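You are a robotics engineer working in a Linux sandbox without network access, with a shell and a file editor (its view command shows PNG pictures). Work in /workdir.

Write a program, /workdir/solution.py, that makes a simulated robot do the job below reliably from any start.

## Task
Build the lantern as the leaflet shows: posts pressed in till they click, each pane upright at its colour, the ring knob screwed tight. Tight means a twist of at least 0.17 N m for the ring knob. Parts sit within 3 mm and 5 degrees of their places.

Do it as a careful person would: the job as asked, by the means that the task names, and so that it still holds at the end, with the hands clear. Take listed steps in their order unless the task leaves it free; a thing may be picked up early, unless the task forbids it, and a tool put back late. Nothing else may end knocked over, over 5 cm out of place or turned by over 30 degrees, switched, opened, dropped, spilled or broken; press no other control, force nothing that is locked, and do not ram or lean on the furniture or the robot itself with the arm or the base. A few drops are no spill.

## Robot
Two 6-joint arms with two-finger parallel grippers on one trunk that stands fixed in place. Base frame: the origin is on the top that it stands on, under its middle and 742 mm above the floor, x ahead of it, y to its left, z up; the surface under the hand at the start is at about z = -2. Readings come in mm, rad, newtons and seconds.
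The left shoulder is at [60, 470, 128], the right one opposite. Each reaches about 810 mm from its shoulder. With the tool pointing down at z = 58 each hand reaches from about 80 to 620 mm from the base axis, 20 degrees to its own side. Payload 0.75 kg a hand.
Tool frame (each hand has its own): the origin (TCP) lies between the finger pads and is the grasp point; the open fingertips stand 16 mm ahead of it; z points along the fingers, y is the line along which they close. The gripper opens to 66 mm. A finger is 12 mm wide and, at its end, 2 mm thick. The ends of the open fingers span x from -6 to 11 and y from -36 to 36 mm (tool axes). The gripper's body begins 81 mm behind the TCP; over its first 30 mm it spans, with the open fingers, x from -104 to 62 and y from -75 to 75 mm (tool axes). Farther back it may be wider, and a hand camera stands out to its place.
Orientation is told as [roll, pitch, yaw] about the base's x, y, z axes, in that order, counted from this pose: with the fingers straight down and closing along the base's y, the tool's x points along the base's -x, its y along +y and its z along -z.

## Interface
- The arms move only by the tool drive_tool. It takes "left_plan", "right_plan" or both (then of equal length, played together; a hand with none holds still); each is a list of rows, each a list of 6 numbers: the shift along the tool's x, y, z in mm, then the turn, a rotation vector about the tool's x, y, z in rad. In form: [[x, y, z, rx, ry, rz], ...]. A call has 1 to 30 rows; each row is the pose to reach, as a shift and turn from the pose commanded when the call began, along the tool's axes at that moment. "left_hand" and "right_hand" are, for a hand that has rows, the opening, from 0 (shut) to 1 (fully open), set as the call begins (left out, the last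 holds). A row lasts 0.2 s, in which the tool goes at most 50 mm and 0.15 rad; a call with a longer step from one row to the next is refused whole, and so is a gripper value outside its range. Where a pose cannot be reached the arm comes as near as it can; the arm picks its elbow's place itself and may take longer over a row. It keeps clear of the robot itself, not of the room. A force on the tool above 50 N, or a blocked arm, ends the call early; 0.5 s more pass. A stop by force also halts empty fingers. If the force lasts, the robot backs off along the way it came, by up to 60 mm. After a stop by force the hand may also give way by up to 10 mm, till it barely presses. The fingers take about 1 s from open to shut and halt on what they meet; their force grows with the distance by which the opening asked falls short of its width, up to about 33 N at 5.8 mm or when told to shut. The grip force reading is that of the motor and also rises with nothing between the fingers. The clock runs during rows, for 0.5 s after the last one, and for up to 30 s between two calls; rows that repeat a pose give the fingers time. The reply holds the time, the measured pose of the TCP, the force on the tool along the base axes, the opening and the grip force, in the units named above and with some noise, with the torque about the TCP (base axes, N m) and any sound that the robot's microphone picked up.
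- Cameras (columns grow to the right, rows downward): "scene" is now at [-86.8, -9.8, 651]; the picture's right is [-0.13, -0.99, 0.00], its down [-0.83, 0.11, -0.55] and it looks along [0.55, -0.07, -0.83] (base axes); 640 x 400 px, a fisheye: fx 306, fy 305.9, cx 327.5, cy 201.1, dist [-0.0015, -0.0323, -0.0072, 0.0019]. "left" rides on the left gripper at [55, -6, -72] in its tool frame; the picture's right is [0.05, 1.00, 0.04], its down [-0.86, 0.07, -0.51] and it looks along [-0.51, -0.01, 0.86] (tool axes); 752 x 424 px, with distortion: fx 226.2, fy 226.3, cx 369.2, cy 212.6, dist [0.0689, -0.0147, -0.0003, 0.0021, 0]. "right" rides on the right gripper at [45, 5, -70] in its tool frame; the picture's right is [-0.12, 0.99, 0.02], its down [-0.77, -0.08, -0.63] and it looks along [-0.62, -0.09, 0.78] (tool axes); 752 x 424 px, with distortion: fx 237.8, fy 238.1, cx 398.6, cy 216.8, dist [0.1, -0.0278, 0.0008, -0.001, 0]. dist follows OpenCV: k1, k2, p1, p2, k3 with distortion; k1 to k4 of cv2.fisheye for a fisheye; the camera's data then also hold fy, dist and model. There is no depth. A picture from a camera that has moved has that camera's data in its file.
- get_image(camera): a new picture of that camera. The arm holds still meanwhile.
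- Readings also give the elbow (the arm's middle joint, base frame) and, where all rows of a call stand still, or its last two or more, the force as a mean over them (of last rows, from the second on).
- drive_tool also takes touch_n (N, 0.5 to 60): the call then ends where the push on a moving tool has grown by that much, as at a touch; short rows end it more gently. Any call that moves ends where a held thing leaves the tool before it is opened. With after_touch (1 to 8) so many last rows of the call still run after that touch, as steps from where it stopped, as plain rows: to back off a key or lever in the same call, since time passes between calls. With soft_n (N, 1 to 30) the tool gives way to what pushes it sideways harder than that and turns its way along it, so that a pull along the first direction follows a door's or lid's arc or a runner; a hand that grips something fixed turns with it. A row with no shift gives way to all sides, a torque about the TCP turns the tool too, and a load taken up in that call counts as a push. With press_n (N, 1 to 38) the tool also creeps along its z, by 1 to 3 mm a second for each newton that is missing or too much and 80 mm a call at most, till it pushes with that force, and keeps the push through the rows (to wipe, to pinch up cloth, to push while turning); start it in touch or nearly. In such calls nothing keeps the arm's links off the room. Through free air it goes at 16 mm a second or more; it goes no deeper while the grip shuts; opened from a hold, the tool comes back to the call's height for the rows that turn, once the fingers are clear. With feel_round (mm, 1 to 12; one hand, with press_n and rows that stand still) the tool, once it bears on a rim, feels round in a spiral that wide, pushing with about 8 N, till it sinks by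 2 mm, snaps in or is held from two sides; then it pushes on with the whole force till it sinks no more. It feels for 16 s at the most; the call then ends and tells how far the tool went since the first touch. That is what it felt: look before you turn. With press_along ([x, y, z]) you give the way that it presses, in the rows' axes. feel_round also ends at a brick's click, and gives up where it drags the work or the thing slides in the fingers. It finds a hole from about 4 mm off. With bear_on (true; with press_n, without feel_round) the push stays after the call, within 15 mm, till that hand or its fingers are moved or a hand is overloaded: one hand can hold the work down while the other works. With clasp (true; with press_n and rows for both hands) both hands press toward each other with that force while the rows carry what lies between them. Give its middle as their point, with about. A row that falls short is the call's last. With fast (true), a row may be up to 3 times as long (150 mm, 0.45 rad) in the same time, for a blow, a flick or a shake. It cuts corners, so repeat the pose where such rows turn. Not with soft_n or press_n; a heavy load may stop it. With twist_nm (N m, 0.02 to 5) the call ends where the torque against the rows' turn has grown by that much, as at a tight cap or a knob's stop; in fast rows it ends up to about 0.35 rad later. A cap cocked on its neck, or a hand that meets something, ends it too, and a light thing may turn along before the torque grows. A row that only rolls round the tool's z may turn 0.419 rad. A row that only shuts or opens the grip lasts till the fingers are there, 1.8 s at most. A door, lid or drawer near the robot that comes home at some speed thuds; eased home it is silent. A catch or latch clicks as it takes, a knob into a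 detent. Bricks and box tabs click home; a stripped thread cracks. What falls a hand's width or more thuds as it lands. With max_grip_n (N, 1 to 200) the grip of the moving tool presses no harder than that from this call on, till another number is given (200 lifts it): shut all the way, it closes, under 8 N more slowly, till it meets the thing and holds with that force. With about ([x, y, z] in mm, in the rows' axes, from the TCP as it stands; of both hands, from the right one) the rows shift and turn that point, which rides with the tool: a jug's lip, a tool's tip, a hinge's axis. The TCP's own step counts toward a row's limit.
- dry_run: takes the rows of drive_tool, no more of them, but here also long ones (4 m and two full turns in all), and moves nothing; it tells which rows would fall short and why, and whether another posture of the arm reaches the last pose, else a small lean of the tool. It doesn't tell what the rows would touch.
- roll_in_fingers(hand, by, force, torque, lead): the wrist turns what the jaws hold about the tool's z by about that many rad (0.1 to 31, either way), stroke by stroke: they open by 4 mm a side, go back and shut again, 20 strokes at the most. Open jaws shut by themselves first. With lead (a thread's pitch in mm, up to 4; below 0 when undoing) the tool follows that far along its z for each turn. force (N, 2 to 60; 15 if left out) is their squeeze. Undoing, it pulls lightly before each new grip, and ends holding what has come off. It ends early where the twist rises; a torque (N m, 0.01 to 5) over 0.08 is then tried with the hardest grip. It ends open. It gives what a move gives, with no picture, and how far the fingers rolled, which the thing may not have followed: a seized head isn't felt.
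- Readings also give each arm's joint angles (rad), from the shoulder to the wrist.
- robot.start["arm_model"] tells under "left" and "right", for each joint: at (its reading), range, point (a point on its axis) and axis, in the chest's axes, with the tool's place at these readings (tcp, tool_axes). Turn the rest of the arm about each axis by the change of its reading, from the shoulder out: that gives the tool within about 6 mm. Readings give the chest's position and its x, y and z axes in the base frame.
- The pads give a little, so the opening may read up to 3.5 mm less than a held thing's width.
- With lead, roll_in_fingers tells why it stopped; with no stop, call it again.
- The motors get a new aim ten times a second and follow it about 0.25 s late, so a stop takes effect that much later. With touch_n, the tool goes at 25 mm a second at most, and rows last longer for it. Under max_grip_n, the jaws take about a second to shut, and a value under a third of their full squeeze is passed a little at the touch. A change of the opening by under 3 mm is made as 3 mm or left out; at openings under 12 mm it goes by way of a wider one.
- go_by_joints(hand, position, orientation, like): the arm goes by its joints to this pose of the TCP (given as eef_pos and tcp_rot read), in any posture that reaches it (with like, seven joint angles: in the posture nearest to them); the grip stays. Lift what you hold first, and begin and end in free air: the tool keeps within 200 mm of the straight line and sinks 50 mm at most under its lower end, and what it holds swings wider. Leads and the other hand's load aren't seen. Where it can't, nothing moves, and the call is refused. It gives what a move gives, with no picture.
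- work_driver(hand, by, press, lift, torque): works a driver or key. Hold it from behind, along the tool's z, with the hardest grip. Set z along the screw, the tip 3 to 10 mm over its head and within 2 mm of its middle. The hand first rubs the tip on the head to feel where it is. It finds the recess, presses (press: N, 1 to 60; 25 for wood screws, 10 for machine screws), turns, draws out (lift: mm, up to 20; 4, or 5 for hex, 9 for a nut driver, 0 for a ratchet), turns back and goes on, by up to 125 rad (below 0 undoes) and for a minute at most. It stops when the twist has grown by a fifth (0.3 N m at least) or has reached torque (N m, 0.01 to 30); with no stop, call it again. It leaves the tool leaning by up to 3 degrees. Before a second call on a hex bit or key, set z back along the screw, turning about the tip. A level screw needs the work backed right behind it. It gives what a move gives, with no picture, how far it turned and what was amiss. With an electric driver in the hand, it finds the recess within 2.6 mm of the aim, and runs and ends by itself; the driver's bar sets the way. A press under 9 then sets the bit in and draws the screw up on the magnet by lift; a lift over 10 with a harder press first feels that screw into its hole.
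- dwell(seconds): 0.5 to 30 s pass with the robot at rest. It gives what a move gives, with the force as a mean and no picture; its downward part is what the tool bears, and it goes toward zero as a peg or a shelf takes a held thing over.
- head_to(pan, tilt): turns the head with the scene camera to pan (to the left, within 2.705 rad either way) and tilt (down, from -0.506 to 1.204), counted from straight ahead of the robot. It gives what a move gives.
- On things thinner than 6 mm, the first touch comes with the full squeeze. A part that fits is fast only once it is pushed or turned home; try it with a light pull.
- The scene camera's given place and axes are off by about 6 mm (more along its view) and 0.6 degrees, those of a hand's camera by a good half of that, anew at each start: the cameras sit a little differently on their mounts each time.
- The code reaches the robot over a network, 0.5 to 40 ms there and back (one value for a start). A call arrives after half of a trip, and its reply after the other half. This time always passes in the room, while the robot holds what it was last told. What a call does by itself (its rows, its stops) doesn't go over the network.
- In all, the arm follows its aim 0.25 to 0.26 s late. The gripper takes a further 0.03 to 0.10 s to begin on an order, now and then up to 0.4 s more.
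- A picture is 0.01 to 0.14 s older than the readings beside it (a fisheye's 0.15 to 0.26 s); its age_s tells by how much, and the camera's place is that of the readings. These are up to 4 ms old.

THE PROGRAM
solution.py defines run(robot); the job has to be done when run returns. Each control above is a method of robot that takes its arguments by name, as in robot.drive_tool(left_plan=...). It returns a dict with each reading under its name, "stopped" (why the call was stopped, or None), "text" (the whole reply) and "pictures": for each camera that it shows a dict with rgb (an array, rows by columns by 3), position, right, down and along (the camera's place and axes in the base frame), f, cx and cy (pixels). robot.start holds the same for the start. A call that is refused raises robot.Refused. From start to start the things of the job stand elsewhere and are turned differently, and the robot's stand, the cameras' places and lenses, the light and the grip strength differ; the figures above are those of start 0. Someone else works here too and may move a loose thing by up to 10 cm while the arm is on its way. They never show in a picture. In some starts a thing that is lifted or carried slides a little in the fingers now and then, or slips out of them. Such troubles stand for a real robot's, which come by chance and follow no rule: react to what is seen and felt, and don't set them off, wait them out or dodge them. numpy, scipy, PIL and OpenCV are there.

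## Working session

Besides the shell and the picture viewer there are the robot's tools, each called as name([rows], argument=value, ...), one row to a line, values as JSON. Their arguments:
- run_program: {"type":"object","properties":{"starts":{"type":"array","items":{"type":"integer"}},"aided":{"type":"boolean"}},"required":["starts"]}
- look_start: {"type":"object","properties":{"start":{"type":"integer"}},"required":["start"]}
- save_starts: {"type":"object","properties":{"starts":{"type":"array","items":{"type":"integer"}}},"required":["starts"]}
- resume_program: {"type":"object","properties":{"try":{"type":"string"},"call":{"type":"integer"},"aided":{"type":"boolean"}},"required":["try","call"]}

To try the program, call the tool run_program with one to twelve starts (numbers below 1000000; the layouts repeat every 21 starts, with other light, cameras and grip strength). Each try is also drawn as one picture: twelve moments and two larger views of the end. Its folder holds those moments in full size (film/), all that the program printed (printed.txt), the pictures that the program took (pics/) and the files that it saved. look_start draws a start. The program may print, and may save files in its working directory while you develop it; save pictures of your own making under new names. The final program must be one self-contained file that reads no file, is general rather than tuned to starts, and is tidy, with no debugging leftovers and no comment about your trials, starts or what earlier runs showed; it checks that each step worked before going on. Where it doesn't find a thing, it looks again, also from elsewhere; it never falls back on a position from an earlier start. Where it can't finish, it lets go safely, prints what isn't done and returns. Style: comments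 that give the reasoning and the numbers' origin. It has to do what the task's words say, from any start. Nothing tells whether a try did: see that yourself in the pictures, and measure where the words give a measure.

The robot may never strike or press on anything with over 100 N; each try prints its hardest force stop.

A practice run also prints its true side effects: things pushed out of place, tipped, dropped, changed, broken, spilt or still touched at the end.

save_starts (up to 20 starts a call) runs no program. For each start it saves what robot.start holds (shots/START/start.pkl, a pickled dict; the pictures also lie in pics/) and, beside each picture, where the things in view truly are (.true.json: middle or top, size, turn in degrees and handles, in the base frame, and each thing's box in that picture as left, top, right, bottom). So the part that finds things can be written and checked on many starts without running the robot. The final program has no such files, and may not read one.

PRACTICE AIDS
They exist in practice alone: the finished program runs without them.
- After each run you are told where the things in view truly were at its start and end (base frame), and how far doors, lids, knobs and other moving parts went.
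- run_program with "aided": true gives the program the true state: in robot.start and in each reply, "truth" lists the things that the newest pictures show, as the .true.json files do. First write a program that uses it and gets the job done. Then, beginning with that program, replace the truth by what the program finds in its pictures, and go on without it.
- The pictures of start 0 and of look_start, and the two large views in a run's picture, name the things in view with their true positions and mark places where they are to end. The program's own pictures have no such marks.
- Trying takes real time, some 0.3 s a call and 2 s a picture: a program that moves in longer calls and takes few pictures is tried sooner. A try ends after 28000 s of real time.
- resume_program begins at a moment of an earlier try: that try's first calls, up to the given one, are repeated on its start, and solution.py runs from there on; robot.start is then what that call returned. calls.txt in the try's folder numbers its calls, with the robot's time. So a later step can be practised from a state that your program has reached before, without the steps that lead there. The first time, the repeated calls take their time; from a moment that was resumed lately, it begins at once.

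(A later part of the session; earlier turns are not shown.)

```bash
cd /workdir/src; wc -l *; cat m_job.py
```

```text
   116 a_geom.py
    89 b_arm.py
   263 c_shapes.py
    80 d_vision.py
   314 e_world.py
   146 f_find.py
   176 g_plan.py
   171 h_motion.py
    63 i_kit.py
   225 j_scout.py
   215 k_reach.py
   300 l_fitter.py
   309 m_job.py
  2467 total
# ----------------------------------------------------------------------------
# The job
# ----------------------------------------------------------------------------

# Tight is 0.17 N m, and the reading also holds up to 0.08 N m of the wrist's friction. The aim is
# twice what is asked. Where the whole lantern spins before that, it is enough that the knob takes it along.
TIGHT_READING, AIMED_READING = 0.17 + 0.08, 2 * 0.17 + 0.08


class Job(Fitter):
    def __init__(self, robot):
        super().__init__(robot)
        self.doubted, self.site = [], None

    def persist(self, step, *arguments):
        """Does a step. After a trouble it frees the hands and goes on from how things stand then."""
        for attempt in range(7):
            try:
                if attempt:
                    self.recover(give_back=attempt % 3 == 0)
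                return step(*arguments)
            except Trouble as trouble:
                print("trying again:", trouble)
                note('TROUBLE', traceback.format_exc()[-900:])
                if isinstance(trouble, Missing):
                    self.doubted.append(trouble.thing)
                last = trouble
        raise last

    def check_hold(self, hand):
        """If the part has left the hand, it is where it fell straight down to, or has to be searched for."""
        world, part = self.world, self.world.held(hand)
        if part is None or self.gripped(hand, part) and self.look([hand], [part])[0] is not False:
            return
        if self.gripped(hand, part) and world.openings[hand] > 1.5:
            return
        print("the", part.name, "has slipped out of the hand")
        last_seen = place_of(world.pose(part))
        for parent, seat, lie in [part.origin] + [(part.bed, part.home, np.eye(4))] * (part.bed is not None):
            world.put(part, parent, seat, doubt(1, 1, 1, 3), lie)
            if norm((place_of(world.pose(part)) - last_seen)[:2]) < 8:
                return
        part.parent, part.known = None, False

    def recover(self, give_back):
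        """Takes both hands clear of the work; if told to, a held part is put back to be taken afresh."""
        world = self.world
        for hand in SIDE:
            self.check_hold(hand)
            part = world.held(hand)
            if part is self.base:
                self.leave_base()
            elif part and self.entered(part):
                if give_back:
                    seat = part.home @ shift(z=self.misfit(part)[0, 2])
                    self.let_go(part, part.bed, seat, np.eye(4), doubt(1, 3, 1.5, 2))
            elif part and Space(world, hand).room(world.tool(hand)) < 5:
                above = shift(z=np.arange(15, 200, 15)) @ world.tool(hand)
                self.straight(hand, above[np.argmax(Space(world, hand).room(above) > 5)], 7, touching=True)
            elif not part and Space(world, hand).room(world.tool(hand)) < 12:
                self.withdraw(hand)
        for hand in sorted(SIDE, key=lambda hand: world.held(hand) is not None):
            if not world.held(hand):
                self.park(hand)
            elif give_back:
                self.set_down(world.held(hand), *world.held(hand).origin)

    def look_round(self):
        """What has been missed twice is searched for anew, whatever the head makes of it."""
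        doubted = {thing for thing in self.doubted if self.doubted.count(thing) > 1}
        self.doubted = [thing for thing in self.doubted if thing not in doubted]
        self.glance(doubted)

    def inspect(self, thing):
        """Makes sure of a thing that only the head has seen so far."""
        if self.doubted:
            self.look_round()
        hand = min(SIDE, key=lambda hand: gap(SHOULDER[hand], self.world.pose(thing))[0])
        self.approach(hand, thing, place_of(self.world.pose(thing)), 80)

    def stop_over(self, part, move, seat):
        print("moving the", part.name, "to a handier place")
        self.pick(part, move)
        self.lift(part)
        self.set_down(part, None, seat, part.kind.lies[0] @ move.spin)

    def base_seat(self):
        now = self.world.pose(self.base)
        return standing(now[0, 3], now[1, 3], 0, yaw_of(now))

    def leave_base(self):
        self.let_go(self.base, None, self.base_seat(), np.eye(4), doubt(3, 0.15, 0.15, 8))

    def slide_base(self, path):
        """Slides the base along the path by its empty candle ring."""
        world, before = self.world, self.base_seat()
        print("sliding the base within reach")
        on_way = self.eases(self.base, shift(z=world.table) @ path[3::4], LIFT, world.whole(self.base))
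        move = self.move(self.base, on_way.min(axis=1, keepdims=True))
        self.pick(self.base, move)
        if gap(before, self.base_seat())[0] > 8:
            raise Trouble("the base is not where its path begins")
        goal = shift(z=world.pose(self.base)[2, 3]) @ path[-1]
        self.straight(move.hand, self.tool_for(self.base, goal), 8, touching=True)
        # The table's friction holds the soft arm back, so it is then aimed nearly that much farther.
        lag = to_six(inv(self.base_seat()) @ path[-1])
        if 5 < norm(lag[:3]) + 100 * norm(lag[3:]) < 60:
            self.straight(move.hand, self.tool_for(self.base, goal @ from_six(0.8 * lag)), 8, touching=True)
        self.leave_base()
        self.confirm(move.hand, self.base)
        note('base at', lag, place_of(world.pose(self.base)), np.array(gap(path[-1], self.base_seat())))

    def make_room(self):
        """Brings the base to where the arms reach every place on the lantern, and checks that from where it ends up."""
        if any(self.world.held(hand) for hand in SIDE):
            self.recover(give_back=True)
        for _ in range(4):
            self.look_round()
            path, in_way = self.building_site()
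            if path is None:
                break
            for part in sorted(in_way, key=lambda part: -norm(part.shape.corners[:, :2]).max()):
                _, move, seat = self.stopover(part, path)
                if move is None:
                    raise Trouble(f"there is no free place for the {part.name}")
                self.stop_over(part, move, seat)
                self.look_round()
            self.slide_base(path)
        self.share_out_sockets()
        self.site = self.base_seat()

    def fit(self, part):
        held = part.parent in SIDE
        if not held or self.doubted and not self.entered(part):
            self.look_round()
        moved, turned = gap(self.site, self.base_seat())
        shifted = moved + 100 * turned > (30 if held else 12)
        if shifted and self.candle.parent is not self.base and not self.entered(part):
            self.make_room()
        if part.parent not in SIDE:
            move = self.move(part, self.fitting(part))
            if move.score < 2 and part.parent is None:
                score, first, seat = self.stopover(part, [self.base_seat()])
                if score > max(move.score + 1, 0.1):
                    self.stop_over(part, first, seat)
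                    move = self.move(part, self.fitting(part))
            self.pick(part, move)
            if part.origin[0] is not part.bed:
                part.home = part.home @ part.kind.fits[move.goal] @ move.spin
            if not self.entered(part):
                self.lift(part)
        self.put_in(part)

    def ring_pose(self, hand):
        """The upright tool on the knob's ring, with the wrist rolled as far back as a stroke begins."""
        knob = self.world.pose(self.knob)
        tools = self.on_ring(standing(*place_of(knob), yaw_of(knob) + np.array([0, np.pi])))
        return tools[np.argmin(abs(SIDE[hand] * inverse(hand, tools)[:, 5] + 0.25))]

    def see_knob(self, hand):
        world = self.world
        world.loosen(self.knob.states, doubt(0.05, 0.6, 0.2, 4))
        if not all(self.look([hand], [self.base, self.knob])):
            raise Trouble("the ring knob is not seen on the roof")
        note('knob', self.misfit(self.knob), yaw_of(world.pose(self.knob)) / DEG, place_of(world.pose(self.knob)), yaw_of(world.pose(self.base)) / DEG)

    def see_spin(self, hand, most):
        """Looks how far the lantern has spun along with the knob, which has turned by that angle."""
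        world, heading = self.world, yaw_of(self.world.pose(self.knob))
        self.base.seat = self.base.seat @ turn(z=most / 3)
        world.loosen(self.base.states, doubt(2, 0, 0, abs(most) / 3 / DEG))
        self.look([hand], [self.base])
        self.knob.lie = turn(z=heading - yaw_of(world.pose(self.knob))) @ self.knob.lie

    def roll(self, hand, angles, **options):
        """Rolls the wrist, and the knob with it. Returns whether it got to the end."""
        before = yaw_of(self.world.tool(hand) @ FINGERS_DOWN)
        whole = self.send(hand, self.aim[hand] @ turn(z=angles), **options)
        self.knob.lie = turn(z=yaw_of(self.world.tool(hand) @ FINGERS_DOWN) - before) @ self.knob.lie
        return whole

    def tighten(self, hand):
        """Turns on by small steps, bearing down harder lest the lantern spin. Returns whether the knob got tight."""
        twists = [0.0]
        self.regain_aim(hand)
        for step in range(22):
            if step in (0, 10):
                self.push(hand, 15 + 1.5 * step)
            # Against a hard stop the reading grows by some 5 N m for each rad that is commanded.
            angles = np.clip((AIMED_READING - twists[-1]) / 5, 0.025, 0.06) * np.array([0.5, 1, 1])
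            if SIDE[hand] * self.world.joints[hand][5] > STROKE + 0.6 or not self.roll(hand, angles):
                return False
            twists.append(self.reading[hand + "_wrist_torque"][2])
            note('twist', twists[-1], '%.3f' % self.world.joints[hand][5], self.force(hand), self.world.openings[hand], self.heard)
            if twists[-1] >= AIMED_READING:
                break
        twist = twists[-1] if twists[-1] >= AIMED_READING else np.median(twists[-7:])
        print(f"the ring knob took a twist of {twist:.2f} N m, as the wrist reads it")
        return twist >= TIGHT_READING

    def roof_offset(self, hand):
        """How far the roof is off the base's axis, as the hand's camera finds it from two places."""
        world, views, parts = self.world, 0.0, self.posts + [self.frame, self.roof]
        things = [self.base] + parts
        for part in parts:
            part.built = False
            world.loosen(part.states, doubt(0.1, 0.1, 0.7, 0.5) if part in self.posts else doubt(1.5, 0.2, 0.1, 1.5))
        try:
            for _ in range(2):
                views = views + self.view(hand, things, apply(world.pose(self.base), [0, 0, 100]), 200, views)
                if not self.look([hand], things)[-1]:
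                    raise Trouble("the roof is not seen from the side")
        finally:
            for part in parts:
                part.built = True
        return (place_of(world.pose(self.roof)) - place_of(world.on(self.base, self.frame.home @ self.roof.home)))[:2]

    def centre_roof(self, hand):
        """Has the hand on the ring even out the play of posts, frame and roof.

        Screwing takes that play up to one side, nearly 3 mm in all.
        """
        try:
            for attempt in range(3):
                off = self.roof_offset(OTHER[hand])
                print(f"the roof is {norm(off):.1f} mm off the base's axis")
                if norm(off) < 1.2 or attempt == 2:
                    return
                self.settle(hand, shift(*-np.clip(off, -3, 3)) @ self.world.tool(hand), within=0.4, tries=3)
        except Trouble as trouble:
            print("leaving the roof where its play has it:", trouble)

    def screw(self):
        """Turns the knob by half turns, its ring in the slot between the shut fingers, till it is tight."""
        world, knob = self.world, self.knob
        for hand in SIDE:
            self.park(hand)
        hand, opening = self.screwing()[1], 58 * world.scale
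        self.travel(hand, inverse(hand, way_out(Space(world, hand, opening), self.ring_pose(hand))), opening)
        self.see_knob(hand)
        self.straight(hand, shift(z=3) @ self.ring_pose(hand))
        self.see_knob(hand)
        stops, top = 0, self.height(knob)
        for _ in range(20):  # the thread takes about twelve strokes
            # By the joints, since in a line a half turn could go either way round.
            back = Space(world, hand).between(world.posture(hand), inverse(hand, self.ring_pose(hand)), 20)
            self.follow(hand, forward(hand, back[1:]))
            self.settle(hand, self.ring_pose(hand), tries=4)
            self.grip(hand, 0)
            mark(self, 'stroke')
            try:
                if self.height(knob) > top - 0.7:  # a light push, till the thread is seen to have taken
                    self.push(hand, 5)
                angle, tight = STROKE - SIDE[hand] * world.joints[hand][5], False
                if not self.roll(hand, np.linspace(0, angle, int(angle / 0.12) + 2)[1:], twist_nm=0.1):
                    heading, stops = yaw_of(world.pose(knob)), stops + 1
                    tight = self.tighten(hand)
                    self.push(hand, 0)
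                    self.see_spin(hand, wrap(yaw_of(world.pose(knob)) - heading))
                if tight:
                    self.centre_roof(hand)
            finally:
                self.push(hand, 0)
                self.grip(hand, opening)
            self.see_knob(hand)
            if tight and self.misfit(knob)[0, 2] < 2.5:
                return self.withdraw(hand)
            if stops == 3:
                break
        raise Trouble("the ring knob does not get tight on its seat")

    def leave(self):
        """Puts back what is still held, and takes the hands clear."""
        for _ in range(3):
            try:
                return self.recover(give_back=True)
            except Trouble as trouble:
                print("while letting go:", trouble)

    def build(self):
        fitted, tight = [], False
        try:
            self.persist(self.survey)
            for thing in self.world.known():
                if thing.scaled and thing.parent is None and not thing.seen_close:
                    self.persist(self.inspect, thing)
            self.persist(self.name_panes)
            mark(self, 'surveyed')
            self.persist(self.make_room)
            mark(self, 'room made')
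            for part in self.steps():
                self.persist(self.fit, part)
                part.built, self.doubted = part is not self.knob, []
                fitted.append(part)
                mark(self, 'done ' + part.name)
            self.persist(self.screw)
            tight = True
            mark(self, 'tight')
        except Trouble as trouble:
            print("giving up:", trouble)
        self.leave()
        undone = [f"fitting the {part.name}" for part in self.steps() if part not in fitted]
        if not tight:
            undone.append("screwing the knob tight")
        print("NOT DONE: " + ", ".join(undone) if undone else "The lantern is built.")


def run(robot):
    Job(robot).build()
```

```bash
cd /workdir/src; cat i_kit.py k_reach.py
```

```text
# ----------------------------------------------------------------------------
# The kit: how each part is held, how it can lie on the table and where it belongs
# ----------------------------------------------------------------------------

ALL_ROUND = np.arange(24) * 15 * DEG
THREAD_START = 5.0  # the knob slides down its stud till it is this far above its seat


def grips(points, yaws, pitches, backs=(0,)):
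    """Tool poses on a part: at each point, heading and pitch (degrees), drawn back by each distance."""
    index, yaw, pitch, back = combinations(range(len(points)), yaws, pitches, backs)
    return pose(np.eye(3), np.array(points)[index]) @ aimed(yaw * DEG, pitch * DEG) @ shift(z=-back)


class Kind:
    """width: between the fingers; spare: how much wider they open to go round it; spins: the turns
    that leave it looking the same; lies: its resting poses on the table; engage: how far above
    its seat it first meets the lantern; rise: from how far above it goes straight down;
    keys: the points that have to be in line for it to go in; fits: the turns at which it goes in,
    besides its spins; rest: how far above its seat it is let go."""

    def __init__(self, shape, width, spare, grips, spins, lies,
                 engage=0.0, rise=25.0, keys=((0, 0, 0),), fits=(0,), rest=0.0):
        self.shape, self.width, self.spare, self.grips, self.lies = shape, width, spare, grips, lies
        self.spins, self.fits, self.keys = turn(z=spins), turn(z=fits), np.array(keys, float)
        self.engage, self.rise, self.rest = engage, rise, rest

    def tools(self, scale):
        """The tool's poses on the part, by spin and grip. It is the fingertips' place that goes with the scale."""
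        return self.spins[:, None] @ sized(self.grips @ shift(z=FINGERTIP), scale) @ shift(z=-FINGERTIP)


PITCHES = (0, 15, 30, 45, -15, -30, -45)
BASE = Kind(base_shape(), 2 * RING_RADIUS, 14, grips([(0, 0, BASE_TOP + 3)], ALL_ROUND / DEG, (0, 15, 30), [FINGERTIP]),
            [0], [np.eye(4)])
POST = Kind(post_shape(), 20, 14, grips([(0, 0, POST_HEIGHT - 16)], [0], PITCHES + (60, -60)), QUARTERS,
            [shift(0, 75, 10) @ turn(x=np.pi / 2)], TENON, TENON + 20, [(0, 0, -TENON)])
# Pads that grip badly slide down a post before it clicks. On its pin, the fingertips bear on its top instead.
POST_BY_PIN = Kind(POST.shape, 2 * PIN_RADIUS, 16, grips([(0, 0, POST_HEIGHT + 3)], [0], PITCHES, [FINGERTIP]),
                   QUARTERS, POST.lies, POST.engage, POST.rise, POST.keys)
CANDLE = Kind(candle_shape(), 2 * CANDLE_RADIUS, 16, grips([(0, 0, CANDLE_HEIGHT - 16)], [0], PITCHES), ALL_ROUND,
              [np.eye(4)], RING_HEIGHT, POST_HEIGHT + PIN - 25)
# A pane may slide in the fingers, so the deep grips come first.
PANE_GRIPS = vector([0, -18, 18, -18, 18], 0, PANE_HEIGHT - np.array([14, 14, 14, 5, 5]))
PANE = Kind(pane_shape(), 4, 16, grips(PANE_GRIPS, [0], PITCHES), [0, np.pi], [shift(0, 74, 2) @ turn(x=np.pi / 2)],
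            POST_HEIGHT, POST_HEIGHT + PIN + 12, [(PANE_HALF, 0, 0), (-PANE_HALF, 0, 0)])
FRAME = Kind(frame_shape(), 24.6, 18, grips([(0, 62.7, 3.5)], [0, 180], PITCHES, [FINGERTIP]), QUARTERS,
             [np.eye(4)], PIN, PIN + 18, oblong(POST_PITCH, POST_PITCH, 0))
ROOF = Kind(roof_shape(), 34, 18, grips([(0, 0, ROOF_TOP - 15)], np.arange(6) * 15, PITCHES, [11]), QUARTERS,
            [np.eye(4)], ROOF_PLUG, ROOF_PLUG + 18, oblong(50, 50, 0))
KNOB = Kind(knob_shape(), 2 * NUT_RADIUS, 18,
            np.vstack([grips([(0, 0, 7)], [0], [0], [11]),
                       grips([(0, 0, 7)], [90], (54, 60, -54, -60, 80, -80, 106, -106), [8])]),
            [0, np.pi], [shift(0, 24, 17) @ turn(x=106 * DEG), np.eye(4)],
            STUD_TOP - ROOF_TOP, STUD_TOP - ROOF_TOP + 14, fits=ALL_ROUND[:12], rest=THREAD_START)

# In their holders posts stand 47 mm apart, and panes 45 mm apart and 8 mm above the table.
POST_SLOTS = shift(47 * (np.arange(4) - 1.5), 0, 24)
PANE_SLOTS = standing(45 * (np.arange(4) - 1.5), 0, 8, np.pi / 2)
POST_SEATS = turn(z=QUARTERS) @ shift(POST_PITCH, POST_PITCH, BASE_TOP)
PANE_SEATS = dict(zip(COLOURS, turn(z=QUARTERS) @ standing(POST_PITCH, 0, BASE_TOP, np.pi / 2)))


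# ----------------------------------------------------------------------------
# Which hand takes what and how, and where the lantern has to stand for that
# ----------------------------------------------------------------------------

LIFT = 40.0  # enough to draw a post or a pane out of its holder, or the fingers off the knob's ring
EXTRA_MOVE = 0.7  # what it costs a plan to move a thing once more, against the awkwardness of its steps
STROKE = np.pi / 2  # to screw, the wrist rolls from minus this to plus this: the ring looks the same at both ends


def ease(space, q):
    """How well an arm can pass through four postures, from a grip upward: from 0 (barely) to 10.

    Joints far from their ends count, and room round the hand.
    """
    zero = space.world.state[ARM[space.hand]][ZERO]
    score = np.minimum(70 * np.minimum(leeway(q), leeway(q - zero)).min(axis=-1), 10)
    usable = score > 0
    # At the grip itself the fingertips may be all but on the table.
    gaps = space.clearance(q[usable].reshape(-1, 6)).reshape(-1, 4)
    score[usable] = np.minimum(score[usable], 2 * np.where(gaps[:, 0] > 0, gaps[:, 1:].min(axis=1) - 2, gaps[:, 0]))
    return score


def awkwardness(score):
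    """What a step of this ease costs a plan.

    Nothing from 5 up, much if a nudge to the base would spoil it, most if it cannot be done.
    """
    return max(5 - score, 0) ** 2 / 4 + 8 * max(2 - score, 0) if score > 0 else 50


def way_out(space, tool):
    """A pose clear of the work from which the hand can go to the tool pose in a line, and back."""
    ways = unit(np.linspace(-tool[:3, 2], UP, 3))
    lines = pose(np.eye(3), ways[:, None] * np.linspace(10, 60, 6)[:, None]) @ tool
    room = np.minimum(space.room(lines), 25)
    best = np.argmax(np.minimum.accumulate(room, axis=1).sum(axis=1) + 0.5 * room[:, -1])
    return lines[best, max(np.sum(room[best] > -99) - 1, 0)]


class Move:
    """The best hand and grip to take a part from where it is to one of several goals.

    here and there hold the ease by hand, goal, spin and grip. At the goal, the part ends turned by spin.
    """

    def __init__(self, kind, scale, here, there):
        scores = np.minimum(here.max(axis=2, keepdims=True), there) + 0.01 * np.minimum(there, 10) - 0.1
        hand, self.goal, last, grip = np.unravel_index(scores.argmax(), scores.shape)
        first = here[hand, 0, :, grip].argmax()
        self.score, self.hand, self.grip = scores.max(), list(SIDE)[hand], kind.tools(scale)[first, grip]
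        self.spin = kind.spins[last] @ inv(kind.spins[first])


class Planner(Scout):
    def steps(self):
        """The parts in the leaflet's order, which has the blue and green panes before the red and yellow ones."""
        panes = sorted(self.panes, key=lambda pane: pane.name)
        return self.posts + [self.candle] + panes + [self.frame, self.roof, self.knob]

    def wide(self, part):
        return min(part.kind.width * self.world.scale + part.kind.spare, FULL_OPENING)

    def eases(self, part, poses, rise, gone=()):
        """How well the part can be held at each pose and on its way up, by hand, pose, spin and grip."""
        tools = poses[:, None, None] @ part.kind.tools(self.world.scale)
        way = shift(z=np.array([0, 8, rise / 2, rise])) @ tools[..., None, :, :]
        spaces = [Space(self.world, hand, self.wide(part), [part, *gone], loaded=False, alone=True) for hand in SIDE]
        uprightness = 1 - 0.3 * tilt_of(tools @ FINGERS_DOWN)
        return np.array([ease(space, inverse(space.hand, way)) for space in spaces]) * uprightness

    def taking(self, part):
        return self.eases(part, self.world.pose(part)[None], LIFT)

    def fitting(self, part):
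        return self.eases(part, self.world.on(part.bed, part.home @ part.kind.fits), part.kind.rise * self.world.scale)

    def move(self, part, there):
        return Move(part.kind, self.world.scale, self.taking(part), there)

    def on_ring(self, knob):
        """The tool's pose for screwing: the fingertips meet inside the ring, 5 mm up, where their corners clear it."""
        return knob @ shift(z=NECK_TOP * self.world.scale + 5 + FINGERTIP) @ FINGERS_DOWN

    def screwing(self):
        """The ease of screwing the knob down, and the hand that has it."""
        world, options = self.world, []
        way = shift(z=np.linspace(0, LIFT, 4)) @ self.on_ring(world.on(self.roof, self.knob.home))
        for hand, side in SIDE.items():
            q = np.repeat(inverse(hand, way)[None], 8, axis=0)
            q[..., 5] = side * np.linspace(-STROKE, STROKE + 0.6, 8)[:, None]
            space = Space(world, hand, FULL_OPENING, [self.knob], loaded=False, alone=True)
            options.append((ease(space, q).min(), hand))
        return max(options)

    def share_out_sockets(self):
        """Gives each post its socket, the farthest first, so that the arm never reaches over a post."""
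        world = self.world
        shoulder = min(SHOULDER.values(), key=lambda T: gap(T, world.pose(self.post_holder))[0])
        free = [seat for seat in POST_SEATS
                if all(gap(seat, post.home)[0] > 1 for post in self.posts if post.parent is self.base)]
        free.sort(key=lambda seat: -gap(shoulder, world.on(self.base, seat))[0])
        for post, seat in zip([post for post in self.posts if post.parent is not self.base], free):
            post.home = seat

    def gaps_round(self, part, seats):
        """For the robot's stand (None) and each thing on the table, its gap to the part at each of the seats."""
        world = self.world
        balls = carried(shift(z=world.table) @ seats @ sized(part.kind.lies[0], world.scale),
                        shape_balls(part.shape, world.scale))
        gaps = {thing: shape_gap(balls, thing.shape, world.pose(thing), world.size(thing))
                for thing in world.known() if thing is not part and thing.parent is None}
        return {None: shape_gap(balls, STAND_SHAPE, np.eye(4), 1.0), **gaps}

    @contextlib.contextmanager
    def foreseeing(self, count, seat):
        """Supposes that the base stood at the seat, and that so many steps were done."""
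        with self.world.supposing():
            self.world.put(self.base, None, seat, np.zeros(6))
            self.share_out_sockets()
            for part in self.steps()[:count]:
                self.world.put(part, part.bed, part.home, np.zeros(6))
            yield

    def step_ease(self, count, seat, gone):
        """The ease of the step after so many others, with the base at the seat and some parts out of the way."""
        steps = self.steps()
        with self.foreseeing(count, seat):
            for part in gone:
                part.known = part in steps[:count]
            if count == len(steps):
                return self.screwing()[0]
            part = steps[count]
            there = self.fitting(part)
            if part in self.posts + self.panes:
                return self.move(part, there).score
            # The other parts can be set down on the way, to change hands or grip.
            return min(there.max(), self.taking(part).max() if part.known else 10)

    def building_site(self):
        """The path along which to slide the base so that all steps are within easy reach, and the parts in its way.

        The path is None if the base had best stay. Sites are tried from near to far, each only till
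        it is worse than the best so far. The step that ruled out one site is tried first on the next.
        """
        world, now = self.world, self.world.pose(self.base)
        x, y, yaw = combinations(np.arange(-260, 261, 20), np.arange(-260, 261, 20),
                                 np.array([0, -12, 12, -24, 24]) * DEG)
        costs = np.hypot(x, y) / 150 + abs(yaw) + EXTRA_MOVE * ((x != 0) | (y != 0) | (yaw != 0))
        best, least, here, shares = None, np.inf, self.taking(self.base), np.linspace(0, 1, 9)[1:]
        built = world.whole(self.base)[1:]
        counts = list(range(len(built), len(self.steps()) + 1))
        for i in np.argsort(costs):
            if costs[i] >= least:
                break
            path = standing(now[0, 3] + shares * x[i], now[1, 3] + shares * y[i], 0, yaw_of(now) + shares * yaw[i])
            in_way = [thing for thing, gaps in self.gaps_round(self.base, path).items()
                      if costs[i] and np.any(gaps < 4 + 10 * shares)]
            cost = costs[i] + sum(EXTRA_MOVE if thing and thing.kind else np.inf for thing in in_way)
            for count in list(counts):
                if cost < least:
                    cost += awkwardness(self.step_ease(count, path[-1], in_way))
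                    counts.insert(0, counts.pop(counts.index(count)))
            if costs[i] and cost < least:
                on_way = self.eases(self.base, shift(z=world.table) @ path[3::4], LIFT, in_way + built)
                there = on_way.min(axis=1, keepdims=True)
                cost += awkwardness(Move(BASE, world.scale, here, there).score)
            if cost < least:
                best, least = (path if costs[i] else None, in_way), cost
        note('site', least, place_of(now), None if best[0] is None else place_of(best[0][-1]), [t.name for t in best[1]])
        return best

    def free_seats(self, part, path, count=2000):
        """Seats on the table that are clear of all things and of the base's path, and the room round each."""
        world = self.world
        # The table, 1260 by 740 mm, reaches at least 120 mm beyond this patch.
        seats = world.table_end @ standing(RANDOM.uniform(-1080, -200, count), RANDOM.uniform(-390, -60, count), 0,
                                           RANDOM.uniform(-np.pi, np.pi, count))
        balls = carried(seats @ sized(part.kind.lies[0], world.scale), shape_balls(part.shape, world.scale))
        gaps = list(self.gaps_round(part, seats).values())
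        gaps += [shape_gap(balls, BASE.shape, seat, world.scale) for seat in path]
        # Small parts would fit into the top frame, where the fingers have no room.
        gaps.append(gap(seats, world.pose(self.frame))[0] - 60 + 200 * (part is self.frame))
        room = np.minimum(np.min(gaps, axis=0), 70)
        return seats[room > 15], room[room > 15]

    def stopover(self, part, path):
        """A free seat to which the part can be taken, and from there into the lantern at the end of its path.

        Returns the ease of it all (0.1 if only the first move can be made), the first move and the seat.
        """
        world, here, count = self.world, self.taking(part), self.steps().index(part)
        seats, room = self.free_seats(part, path)
        poses = shift(z=world.table) @ seats @ sized(part.kind.lies[0], world.scale)
        with self.foreseeing(count, path[-1]):
            there = self.fitting(part)
        # The joints' ranges alone tell which seats are worth trying first.
        tools = poses[:, None, None] @ part.kind.tools(world.scale)
        reach = np.array([70 * leeway(inverse(hand, tools)).max(axis=1) for hand in SIDE])
        hope = np.minimum(*[np.minimum(reach, end.max(axis=(1, 2))[:, None]).max(axis=(0, 2)) for end in (here, there)])
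        best = 0, None, None
        for i in np.argsort(0.05 * norm(place_of(seats) - [250, 0, 0]) - room - 10 * np.minimum(hope, 7))[:60]:
            first = Move(part.kind, world.scale, here, self.eases(part, poses[i:i + 1], LIFT))
            if first.score <= best[0]:
                continue
            with self.foreseeing(count, path[-1]):
                world.put(part, None, seats[i], np.zeros(6), part.kind.lies[0])
                score = min(first.score, max(self.move(part, there).score, 0.1))
            if score > best[0]:
                best = score, first, seats[i]
            if score > 5:
                break
        return best
```

```bash
cd /workdir/src; cat l_fitter.py
```

```text
# ----------------------------------------------------------------------------
# Taking parts, putting them down and putting them in
# ----------------------------------------------------------------------------

IN_FINGERS = np.array([0.7, 0.15, 0.7, 0.3 * DEG, 1.0 * DEG, 0.3 * DEG])  # a held part slides along the pads only


class Fitter(Planner):
    def looseness(self, thing, widening):
        """How far a thing may have shifted unnoticed, by what holds it."""
        if thing.parent in SIDE:
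            return IN_FINGERS * widening ** np.array([1, 0.25, 1, 0.25, 1, 0.25])
        if thing.parent is None:
            return widening * doubt(1, 0.1, 0.1, 70 / norm(thing.shape.points).max())
        return widening * (doubt(0.1, 0.2, 0.1, 0.2) if thing.parent is thing.bed else doubt(0.6, 0.1, 0.7, 1.5))

    def make_out(self, pictures, thing):
        """Fits the thing to the pictures, ever more widely, and keeps the best fit.

        Returns whether it was seen, or None if it is out of view. A held part that has slid along its own
        edges still matches fairly well where it was, so only a very good match ends its search early.
        """
        world = self.world
        before = best = world.beliefs()
        score, enough = 0.0, 0.9 if thing.parent in SIDE else 0.55
        for widening in [1] if thing.built else [1, 4, 10]:
            world.take_back(before)
            world.loosen(thing.states, self.looseness(thing, widening))
            matches = [match for match in [world.see(picture, thing) for picture in pictures] if match is not None]
            if matches and np.mean(matches) > score + 0.05:
                score, best = np.mean(matches), world.beliefs()
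            if not matches or score >= enough:
                break
        world.take_back(best)
        return True if score else False if matches else None

    def look(self, cameras, things):
        """Takes a picture with each camera, and tells for each thing whether it was made out."""
        pictures = [self.snap(camera) for camera in cameras]
        return [self.make_out(pictures, thing) for thing in things]

    def lineage(self, thing):
        """What the thing stands in or on, from the table up, and the thing itself."""
        return (self.lineage(thing.parent) if isinstance(thing.parent, Thing) else []) + [thing]

    def confirm(self, hand, part):
        things = self.lineage(part)
        seen = self.look([hand], things)
        if not seen[-1]:
            lost = things[0] if seen[0] is False else part
            if lost.parent is None and self.spot(self.pictures[hand], lost):
                raise Trouble(f"the {lost.name} has been moved")
            raise Missing(lost)

    def approach(self, hand, thing, focus, radius):
        """Makes sure of the thing from close by. A loose one may have been moved, so the hand stays above it."""
        top = apply(self.world.pose(thing), thing.shape.corners * self.world.scale)[:, 2].max()
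        dome = [[focus[0], focus[1], top - 505, 500]] if thing.parent is None else np.zeros((0, 4))
        self.park(OTHER[hand])
        self.view(hand, [thing], focus, radius, taken=dome)
        self.confirm(hand, thing)

    def gripped(self, hand, part):
        """Whether the fingers stand as they would on the part; the pads give by up to 3.5 mm."""
        return -4.5 < self.world.openings[hand] - part.kind.width * self.world.scale < 2

    def pick(self, part, move):
        """Shuts the hand on the part, looking at it from afar, from close by and between the fingers."""
        world, hand, opening = self.world, move.hand, self.wide(part)
        note('pick', part.name, hand, '%.1f' % move.score)
        if move.score <= 0:
            raise Trouble(f"the {part.name} is out of reach")
        self.approach(hand, part, place_of(world.pose(part) @ move.grip), 50)
        self.travel(hand, inverse(hand, way_out(Space(world, hand, opening), world.pose(part) @ move.grip)), opening)
        self.confirm(hand, part)
        self.straight(hand, shift(z=3) @ world.pose(part) @ move.grip)
        if self.look([hand], [part])[0] is False:
            with world.supposing():  # from so close, gleams and shadows may spoil the fit; a rough match then has to do
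                if not world.see(self.pictures[hand], part, 0.35):
                    raise Trouble(f"the {part.name} is not between the fingers")
        self.settle(hand, world.pose(part) @ move.grip, within=0.9, tries=4)
        self.grip(hand, 0)
        note('gripped', part.name, world.openings[hand], part.kind.width * world.scale, self.reading[hand + '_grip_force'], self.force(hand))
        if not self.gripped(hand, part):
            self.grip(hand, opening)
            raise Trouble(f"the fingers did not shut on the {part.name}")
        part.origin = part.parent, part.seat @ from_six(world.state[part.states]), part.lie
        world.put(part, hand, np.eye(4), 1.5 * IN_FINGERS, sized(inv(move.grip), 1 / world.scale))

    def lift(self, part):
        hand = part.parent
        self.straight(hand, shift(z=LIFT) @ self.world.tool(hand), 7, touching=True)
        if not self.look([hand], [part])[0]:
            raise Trouble(f"the {part.name} is not seen in the hand")
        note('in hand', self.world.state[part.states] * [1, 1, 1, 57, 57, 57])

    def tool_for(self, part, target):
        """The tool pose that has the held part at the target."""
        return target @ inv(self.world.pose(part)) @ self.world.tool(part.parent)

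    def in_tool(self, part, points):
        """Points of the held part, in the tool's frame."""
        return apply(inv(self.world.tool(part.parent)) @ self.world.pose(part), np.multiply(points, self.world.scale))

    def push(self, hand, force, point=(0, 0, 0)):
        """Aims the joints so that the tool pushes straight down at the point with about that force."""
        q = self.world.joints[hand]
        places = apply(forward(hand, q + 1e-4 * np.eye(7, 6, -1)), point)
        torques = (places[0, 2] - places[1:, 2]) * 10 * force
        start = inverse(hand, self.aim[hand])
        end = self.aims_for(hand, q, np.clip(GIVE * torques / PLAY, -1, 1)) + GIVE * torques
        return self.send(hand, forward(hand, start + np.outer([0.3, 0.6, 0.8, 1, 1, 1], end - start)))

    def let_go(self, part, parent, seat, lie, deviations):
        hand = part.parent
        self.push(hand, 0)
        self.grip(hand, self.wide(part))
        self.world.put(part, parent, seat, deviations, lie)
        self.withdraw(hand)

    def withdraw(self, hand):
        self.straight(hand, way_out(Space(self.world, hand), self.world.tool(hand)), 8)

    def set_down(self, part, parent, seat, lie):
        """Puts the held part on the table, or back into its holder."""
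        world, hand = self.world, part.parent

        def target(height):
            ground = world.on(parent, seat) if parent else shift(z=world.table) @ seat
            return self.tool_for(part, shift(z=height) @ ground @ sized(lie, world.scale))

        self.travel(hand, inverse(hand, target(LIFT)))
        self.look([hand], [thing for thing in (parent, part) if thing])
        self.settle(hand, target(30 if parent else 6), tries=3)
        self.straight(hand, target(-1), 3, touching=True)
        self.let_go(part, parent, seat, lie, doubt(2, 0.15, 0.15, 5))
        self.confirm(hand, part)

    # -- Into the lantern

    def over(self, part, height):
        """The part's pose at a height above its place in the lantern."""
        return self.world.on(part.bed, part.home) @ shift(z=height)

    def misfit(self, part):
        """How far each of the part's key points is from its place, along the axes of that place."""
        keys = part.kind.keys * self.world.scale
        return apply(inv(self.over(part, 0)) @ self.world.pose(part), keys) - keys

    def height(self, part):
        """How far the part still is above where it comes to rest."""
        return self.misfit(part)[:, 2].mean() - part.kind.rest

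    def entered(self, part, depth=3):
        """Whether the part is so deep in, past the chamfers. Beside its place, it would be 12 mm off or more."""
        off = self.misfit(part)
        return norm(off[:, :2]).max() < 7 and -5 < off[:, 2].max() < part.kind.engage * self.world.scale - depth

    def guides(self, part):
        """The lantern as a whole, and those of its parts that this one has to meet."""
        return [self.base] + (self.posts if part.kind in (PANE, FRAME) else [] if part.bed is self.base else [part.bed])

    def watch(self, part, hand):
        """Looks at the lantern and the part with the hand's camera, and with the other one unless it is parked."""
        cameras = [camera for camera in (OTHER[hand], hand) if camera == hand or not self.parked(camera)]
        seen = self.look(cameras, self.guides(part) + [part])
        if part.parent == hand and (seen[-1] is False or not self.gripped(hand, part)):
            raise Trouble(f"the {part.name} is not seen in the hand")
        if seen[0] is False:
            raise Missing(self.base)
        return seen[-1]

    def bring(self, part):
        """Carries the part over its place."""
        world, hand, kind = self.world, part.parent, part.kind
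        self.travel(hand, inverse(hand, self.tool_for(part, self.over(part, kind.rise * world.scale))))
        with contextlib.suppress(Missing):  # the part may hide nearly all of the lantern; the other camera will tell
            self.watch(part, hand)
            self.straight(hand, self.tool_for(part, self.over(part, (kind.engage + 12) * world.scale)))

    def post_lookout(self, part, earlier=0.0):
        """Has the other hand's camera watch the held part go in, from where it adds most to its views so far.

        Returns the sharpness of all its views.
        """
        world, hand, kind = self.world, part.parent, part.kind
        focus = apply(self.over(part, kind.engage * world.scale), kind.keys.mean(axis=0) * world.scale)
        radius, things = 25 + 0.7 * norm(kind.keys[:, :2]).max(), self.guides(part) + [part]
        way = inverse(hand, self.tool_for(part, self.over(part, np.linspace(0, kind.rise + 30, 4))))
        taken = world.arm_balls(hand, links(hand, way), self.wide(part)).reshape(-1, 4)
        own = sharpness(world, things, focus, radius, hand, self.pictures[hand], world.tool(hand)[None])
        try:
            return earlier + self.view(OTHER[hand], things, focus, radius, own + earlier, taken)
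        except Trouble as trouble:
            print("going on without another view:", trouble)
            return earlier

    def line_up(self, part, height):
        hand = part.parent
        for attempt in range(4):
            self.watch(part, hand)
            off = self.misfit(part) - [0, 0, height]
            note('line up', off.ravel())
            if attempt and norm(off * [1, 1, 0.4]).max() < 0.9:
                return
            if norm(off).max() > 25:
                self.straight(hand, self.tool_for(part, self.over(part, height + 10)))
            else:
                self.settle(hand, self.tool_for(part, self.over(part, height)), self.in_tool(part, part.kind.keys))

    def sink(self, part, height):
        point = self.in_tool(part, part.kind.keys.mean(axis=0))
        self.nudge(part.parent, self.tool_for(part, self.over(part, height)), point, sinking=True)

    def enter(self, part, views):
        """Lines the part up 2 mm above the lantern and dips it, till it is seen to have gone in.

        The joints' friction may swallow some millimetres of a dip, so it goes deeper while the part stays
        in line. Should the part bear on a rim meanwhile, the soft arm presses with no more than some 10 N.
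        """
        hand, engage = part.parent, part.kind.engage * self.world.scale
        for attempt in range(5):
            if attempt % 2:
                views = self.post_lookout(part, views)
            self.line_up(part, engage + 2)
            mark(self, 'lined ' + part.name)
            for depth in (5, 8, 11):
                self.sink(part, engage - depth)
                self.watch(part, hand)
                note('dipped', depth, self.misfit(part).ravel(), '%.1f' % engage, self.force(hand))
                if self.entered(part) or norm(self.misfit(part)[:, :2]).max() > 1.5:
                    break
            if part.kind is PANE and self.entered(part):
                # A pane that bears on one corner turns in the fingers, which shows only on a deeper dip.
                self.straight(hand, self.tool_for(part, self.over(part, self.height(part) - 9)), 2, touching=True)
                self.watch(part, hand)
                note('deeper', self.misfit(part).ravel(), '%.1f' % engage, self.force(hand))
            if self.entered(part, 7 if part.kind is PANE else 3):
                return
            clear = engage + 6 - self.misfit(part)[:, 2].min()
            self.straight(hand, shift(z=clear) @ self.world.tool(hand), touching=True)
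        raise Trouble(f"the {part.name} does not go in")

    def lower(self, part):
        """Takes the part down to its rest, the last 10 mm by small steps that aim ever deeper if it lags."""
        aim = np.inf
        if self.height(part) > 20:
            self.straight(part.parent, self.tool_for(part, self.over(part, 10)), 7, touching=True)
        while self.height(part) > 1.2 and aim > -3 and self.entered(part):
            aim = min(aim - 2.5, max(self.height(part) - 5.5, -1))
            self.sink(part, part.kind.rest + aim)
            note('down', '%.1f' % aim, self.misfit(part).ravel(), self.force(part.parent))

    def press_home(self, part):
        """Pushes a post ever harder till it clicks or slides in the fingers.

        Friction takes up some of each push, so that the last one reads just under the arm's limit of 50 N.
        """
        world, hand = self.world, part.parent
        for force in (20, 32, 42, 50, 57):
            if "snap" not in self.heard and self.entered(part):
                self.push(hand, force, self.in_tool(part, (0, 0, 0)))
                note('push', force, self.misfit(part), self.force(hand), self.heard)
        if self.height(part) < -3:  # so deep it cannot be: the hand has gone on without it
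            in_hand = inv(world.tool(hand)) @ self.over(part, 0)
            world.put(part, hand, np.eye(4), 3 * IN_FINGERS, sized(in_hand, 1 / world.scale))
        return "snap" in self.heard

    def seated(self, part):
        """Whether the part is safely within the 3 mm and 5 degrees that are asked."""
        off, angle = self.misfit(part), gap(self.world.pose(part), self.over(part, 0))[1]
        return max(norm(off[:, :2].mean(axis=0)), self.height(part)) < 2.5 and angle < 4 * DEG

    def put_in(self, part):
        hand = part.parent
        if not self.entered(part):
            self.bring(part)
            self.heard = ""
        views = self.post_lookout(part)
        if not self.entered(part):
            self.enter(part, views)
        self.lower(part)
        unclicked = part in self.posts and not self.press_home(part)
        self.watch(part, hand)
        note('seen', self.misfit(part).ravel(), 'in hand', self.world.state[part.states] * [1, 1, 1, 57, 57, 57])
        # What the hand's side pull keeps from the last millimetres slides home once it is let go.
        height = max(self.height(part), 0)
        if height > 6 or not self.entered(part):
            raise Trouble(f"the {part.name} does not go all the way down")
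        seat = part.home @ shift(z=part.kind.rest + height / 3)
        self.let_go(part, part.bed, seat, np.eye(4), doubt(0.5, 1 + height / 2, 0.7, 1))
        seen = self.watch(part, hand)
        note('final', seen, self.height(part), self.world.state[part.states] * [1, 1, 1, 57, 57, 57])
        if unclicked:
            part.kind = POST_BY_PIN
            raise Trouble(f"the {part.name} has not clicked")
        if seen and not self.seated(part):
            raise Trouble(f"the {part.name} has not stayed in its place")
```

```bash
cd /workdir/dev; cat ed.py build.sh sum.sh n.sh; ls /workdir /workdir/dev; ls -d /workdir/*/ | head -20
```

```text
def sub(f,a,b,n=1):
    f='/workdir/'+(f if '/' in f else 'src/'+f); s=open(f).read(); assert a in s,(f,a); open(f,'w').write(s.replace(a,b) if n==0 else s.replace(a,b,n))
def between(f,a,b,new):
    f='/workdir/'+(f if '/' in f else 'src/'+f); s=open(f).read(); i=s.index(a); k=s.index(b,i+1) if b else len(s); open(f,'w').write(s[:i]+new+s[k:])
#!/bin/bash
# build.sh [trial.py]  -> solution.py
cd /workdir; cat src/[a-z]_*.py > solution.py
if [ -n "$1" ]; then cat dev/z_debug.py "$@" >> solution.py; else sed -i '/^ *note(/d; /^ *mark(/d; /# DEV$/d' solution.py; fi
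python -m py_compile solution.py && wc -l solution.py
#!/bin/bash
# sum.sh RUNPREFIX [width]: one line for each start (notes.txt of a debug build, else printed.txt)
for d in /workdir/runs/$1_*; do echo -n "${d##*start}: "; (if [ -f $d/notes.txt ]; then grep '^>>' $d/notes.txt | cut -c4-; grep -A30 '^  #[0-9]* Traceback' $d/notes.txt | tail -3; else cat $d/printed.txt; fi) | sed 's/trying again: /!/; s/.*the ring knob took a twist of \(....\).*/twist \1/; s/.*sliding the base.*/slide/; s/.*moving the \(.*\) to a handier.*/mv \1/; s/.*the roof is \(...\) mm.*/off \1/; s/.*looking from elsewhere: no free way for the \(.\).*/nfw-\1/; s/.*The lantern is built./BUILT/' | tr '\n' ';' | cut -c1-${2:-420}; echo; done | grep .
#!/bin/bash
# n.sh RUN from to [width]: the notes between two calls
awk -v a=$2 -v b=$3 '{n=$1; if ($1==">>") n=$2; if (n !~ /^#/) next; sub(/#/,"",n); if (n+0>=a && n+0<=b) print}' /workdir/runs/$1/notes.txt | grep -v 'glance\|TROUBLE' | sed 's/  */ /g' | cut -c1-${4:-150}
/workdir:
__pycache__
dev
pics
runs
shots
solution.py
src
start0
v

/workdir/dev:
build.sh
calls.py
crop.py
e_tmp.py
ed.py
ex2.py
ex3.py
exlib.py
fake.py
full.py
geom0.py
held.py
lib.py
lint.py
mont.py
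n.sh
pin.py
rest.py
resume.sh
runfake.py
show.py
sites.py
slides.py
spike.py
sum.sh
t1.py
t10.py
t11.py
t12.py
t13.py
t14.py
t15.py
t16.py
t17.py
t18.py
t19.py
t2.py
t20.py
t21.py
t22.py
t23.py
t24.py
t25.py
t26.py
t27.py
t28.py
t29.py
t3.py
t30.py
t31.py
t32.py
t33.py
t34.py
t35.py
t36.py
t37.py
t38.py
t39.py
t4.py
t40.py
t41.py
t42.py
t43.py
t44.py
t45.py
t46.py
t47.py
t48.py
t49.py
t5.py
t50.py
t51.py
t52.py
t6.py
t7.py
t8.py
t9.py
track.py
trial1.py
trial2.py
vis0.py
z_debug.py
/workdir/__pycache__/
/workdir/dev/
/workdir/pics/
/workdir/runs/
/workdir/shots/
/workdir/src/
/workdir/start0/
/workdir/v/
```

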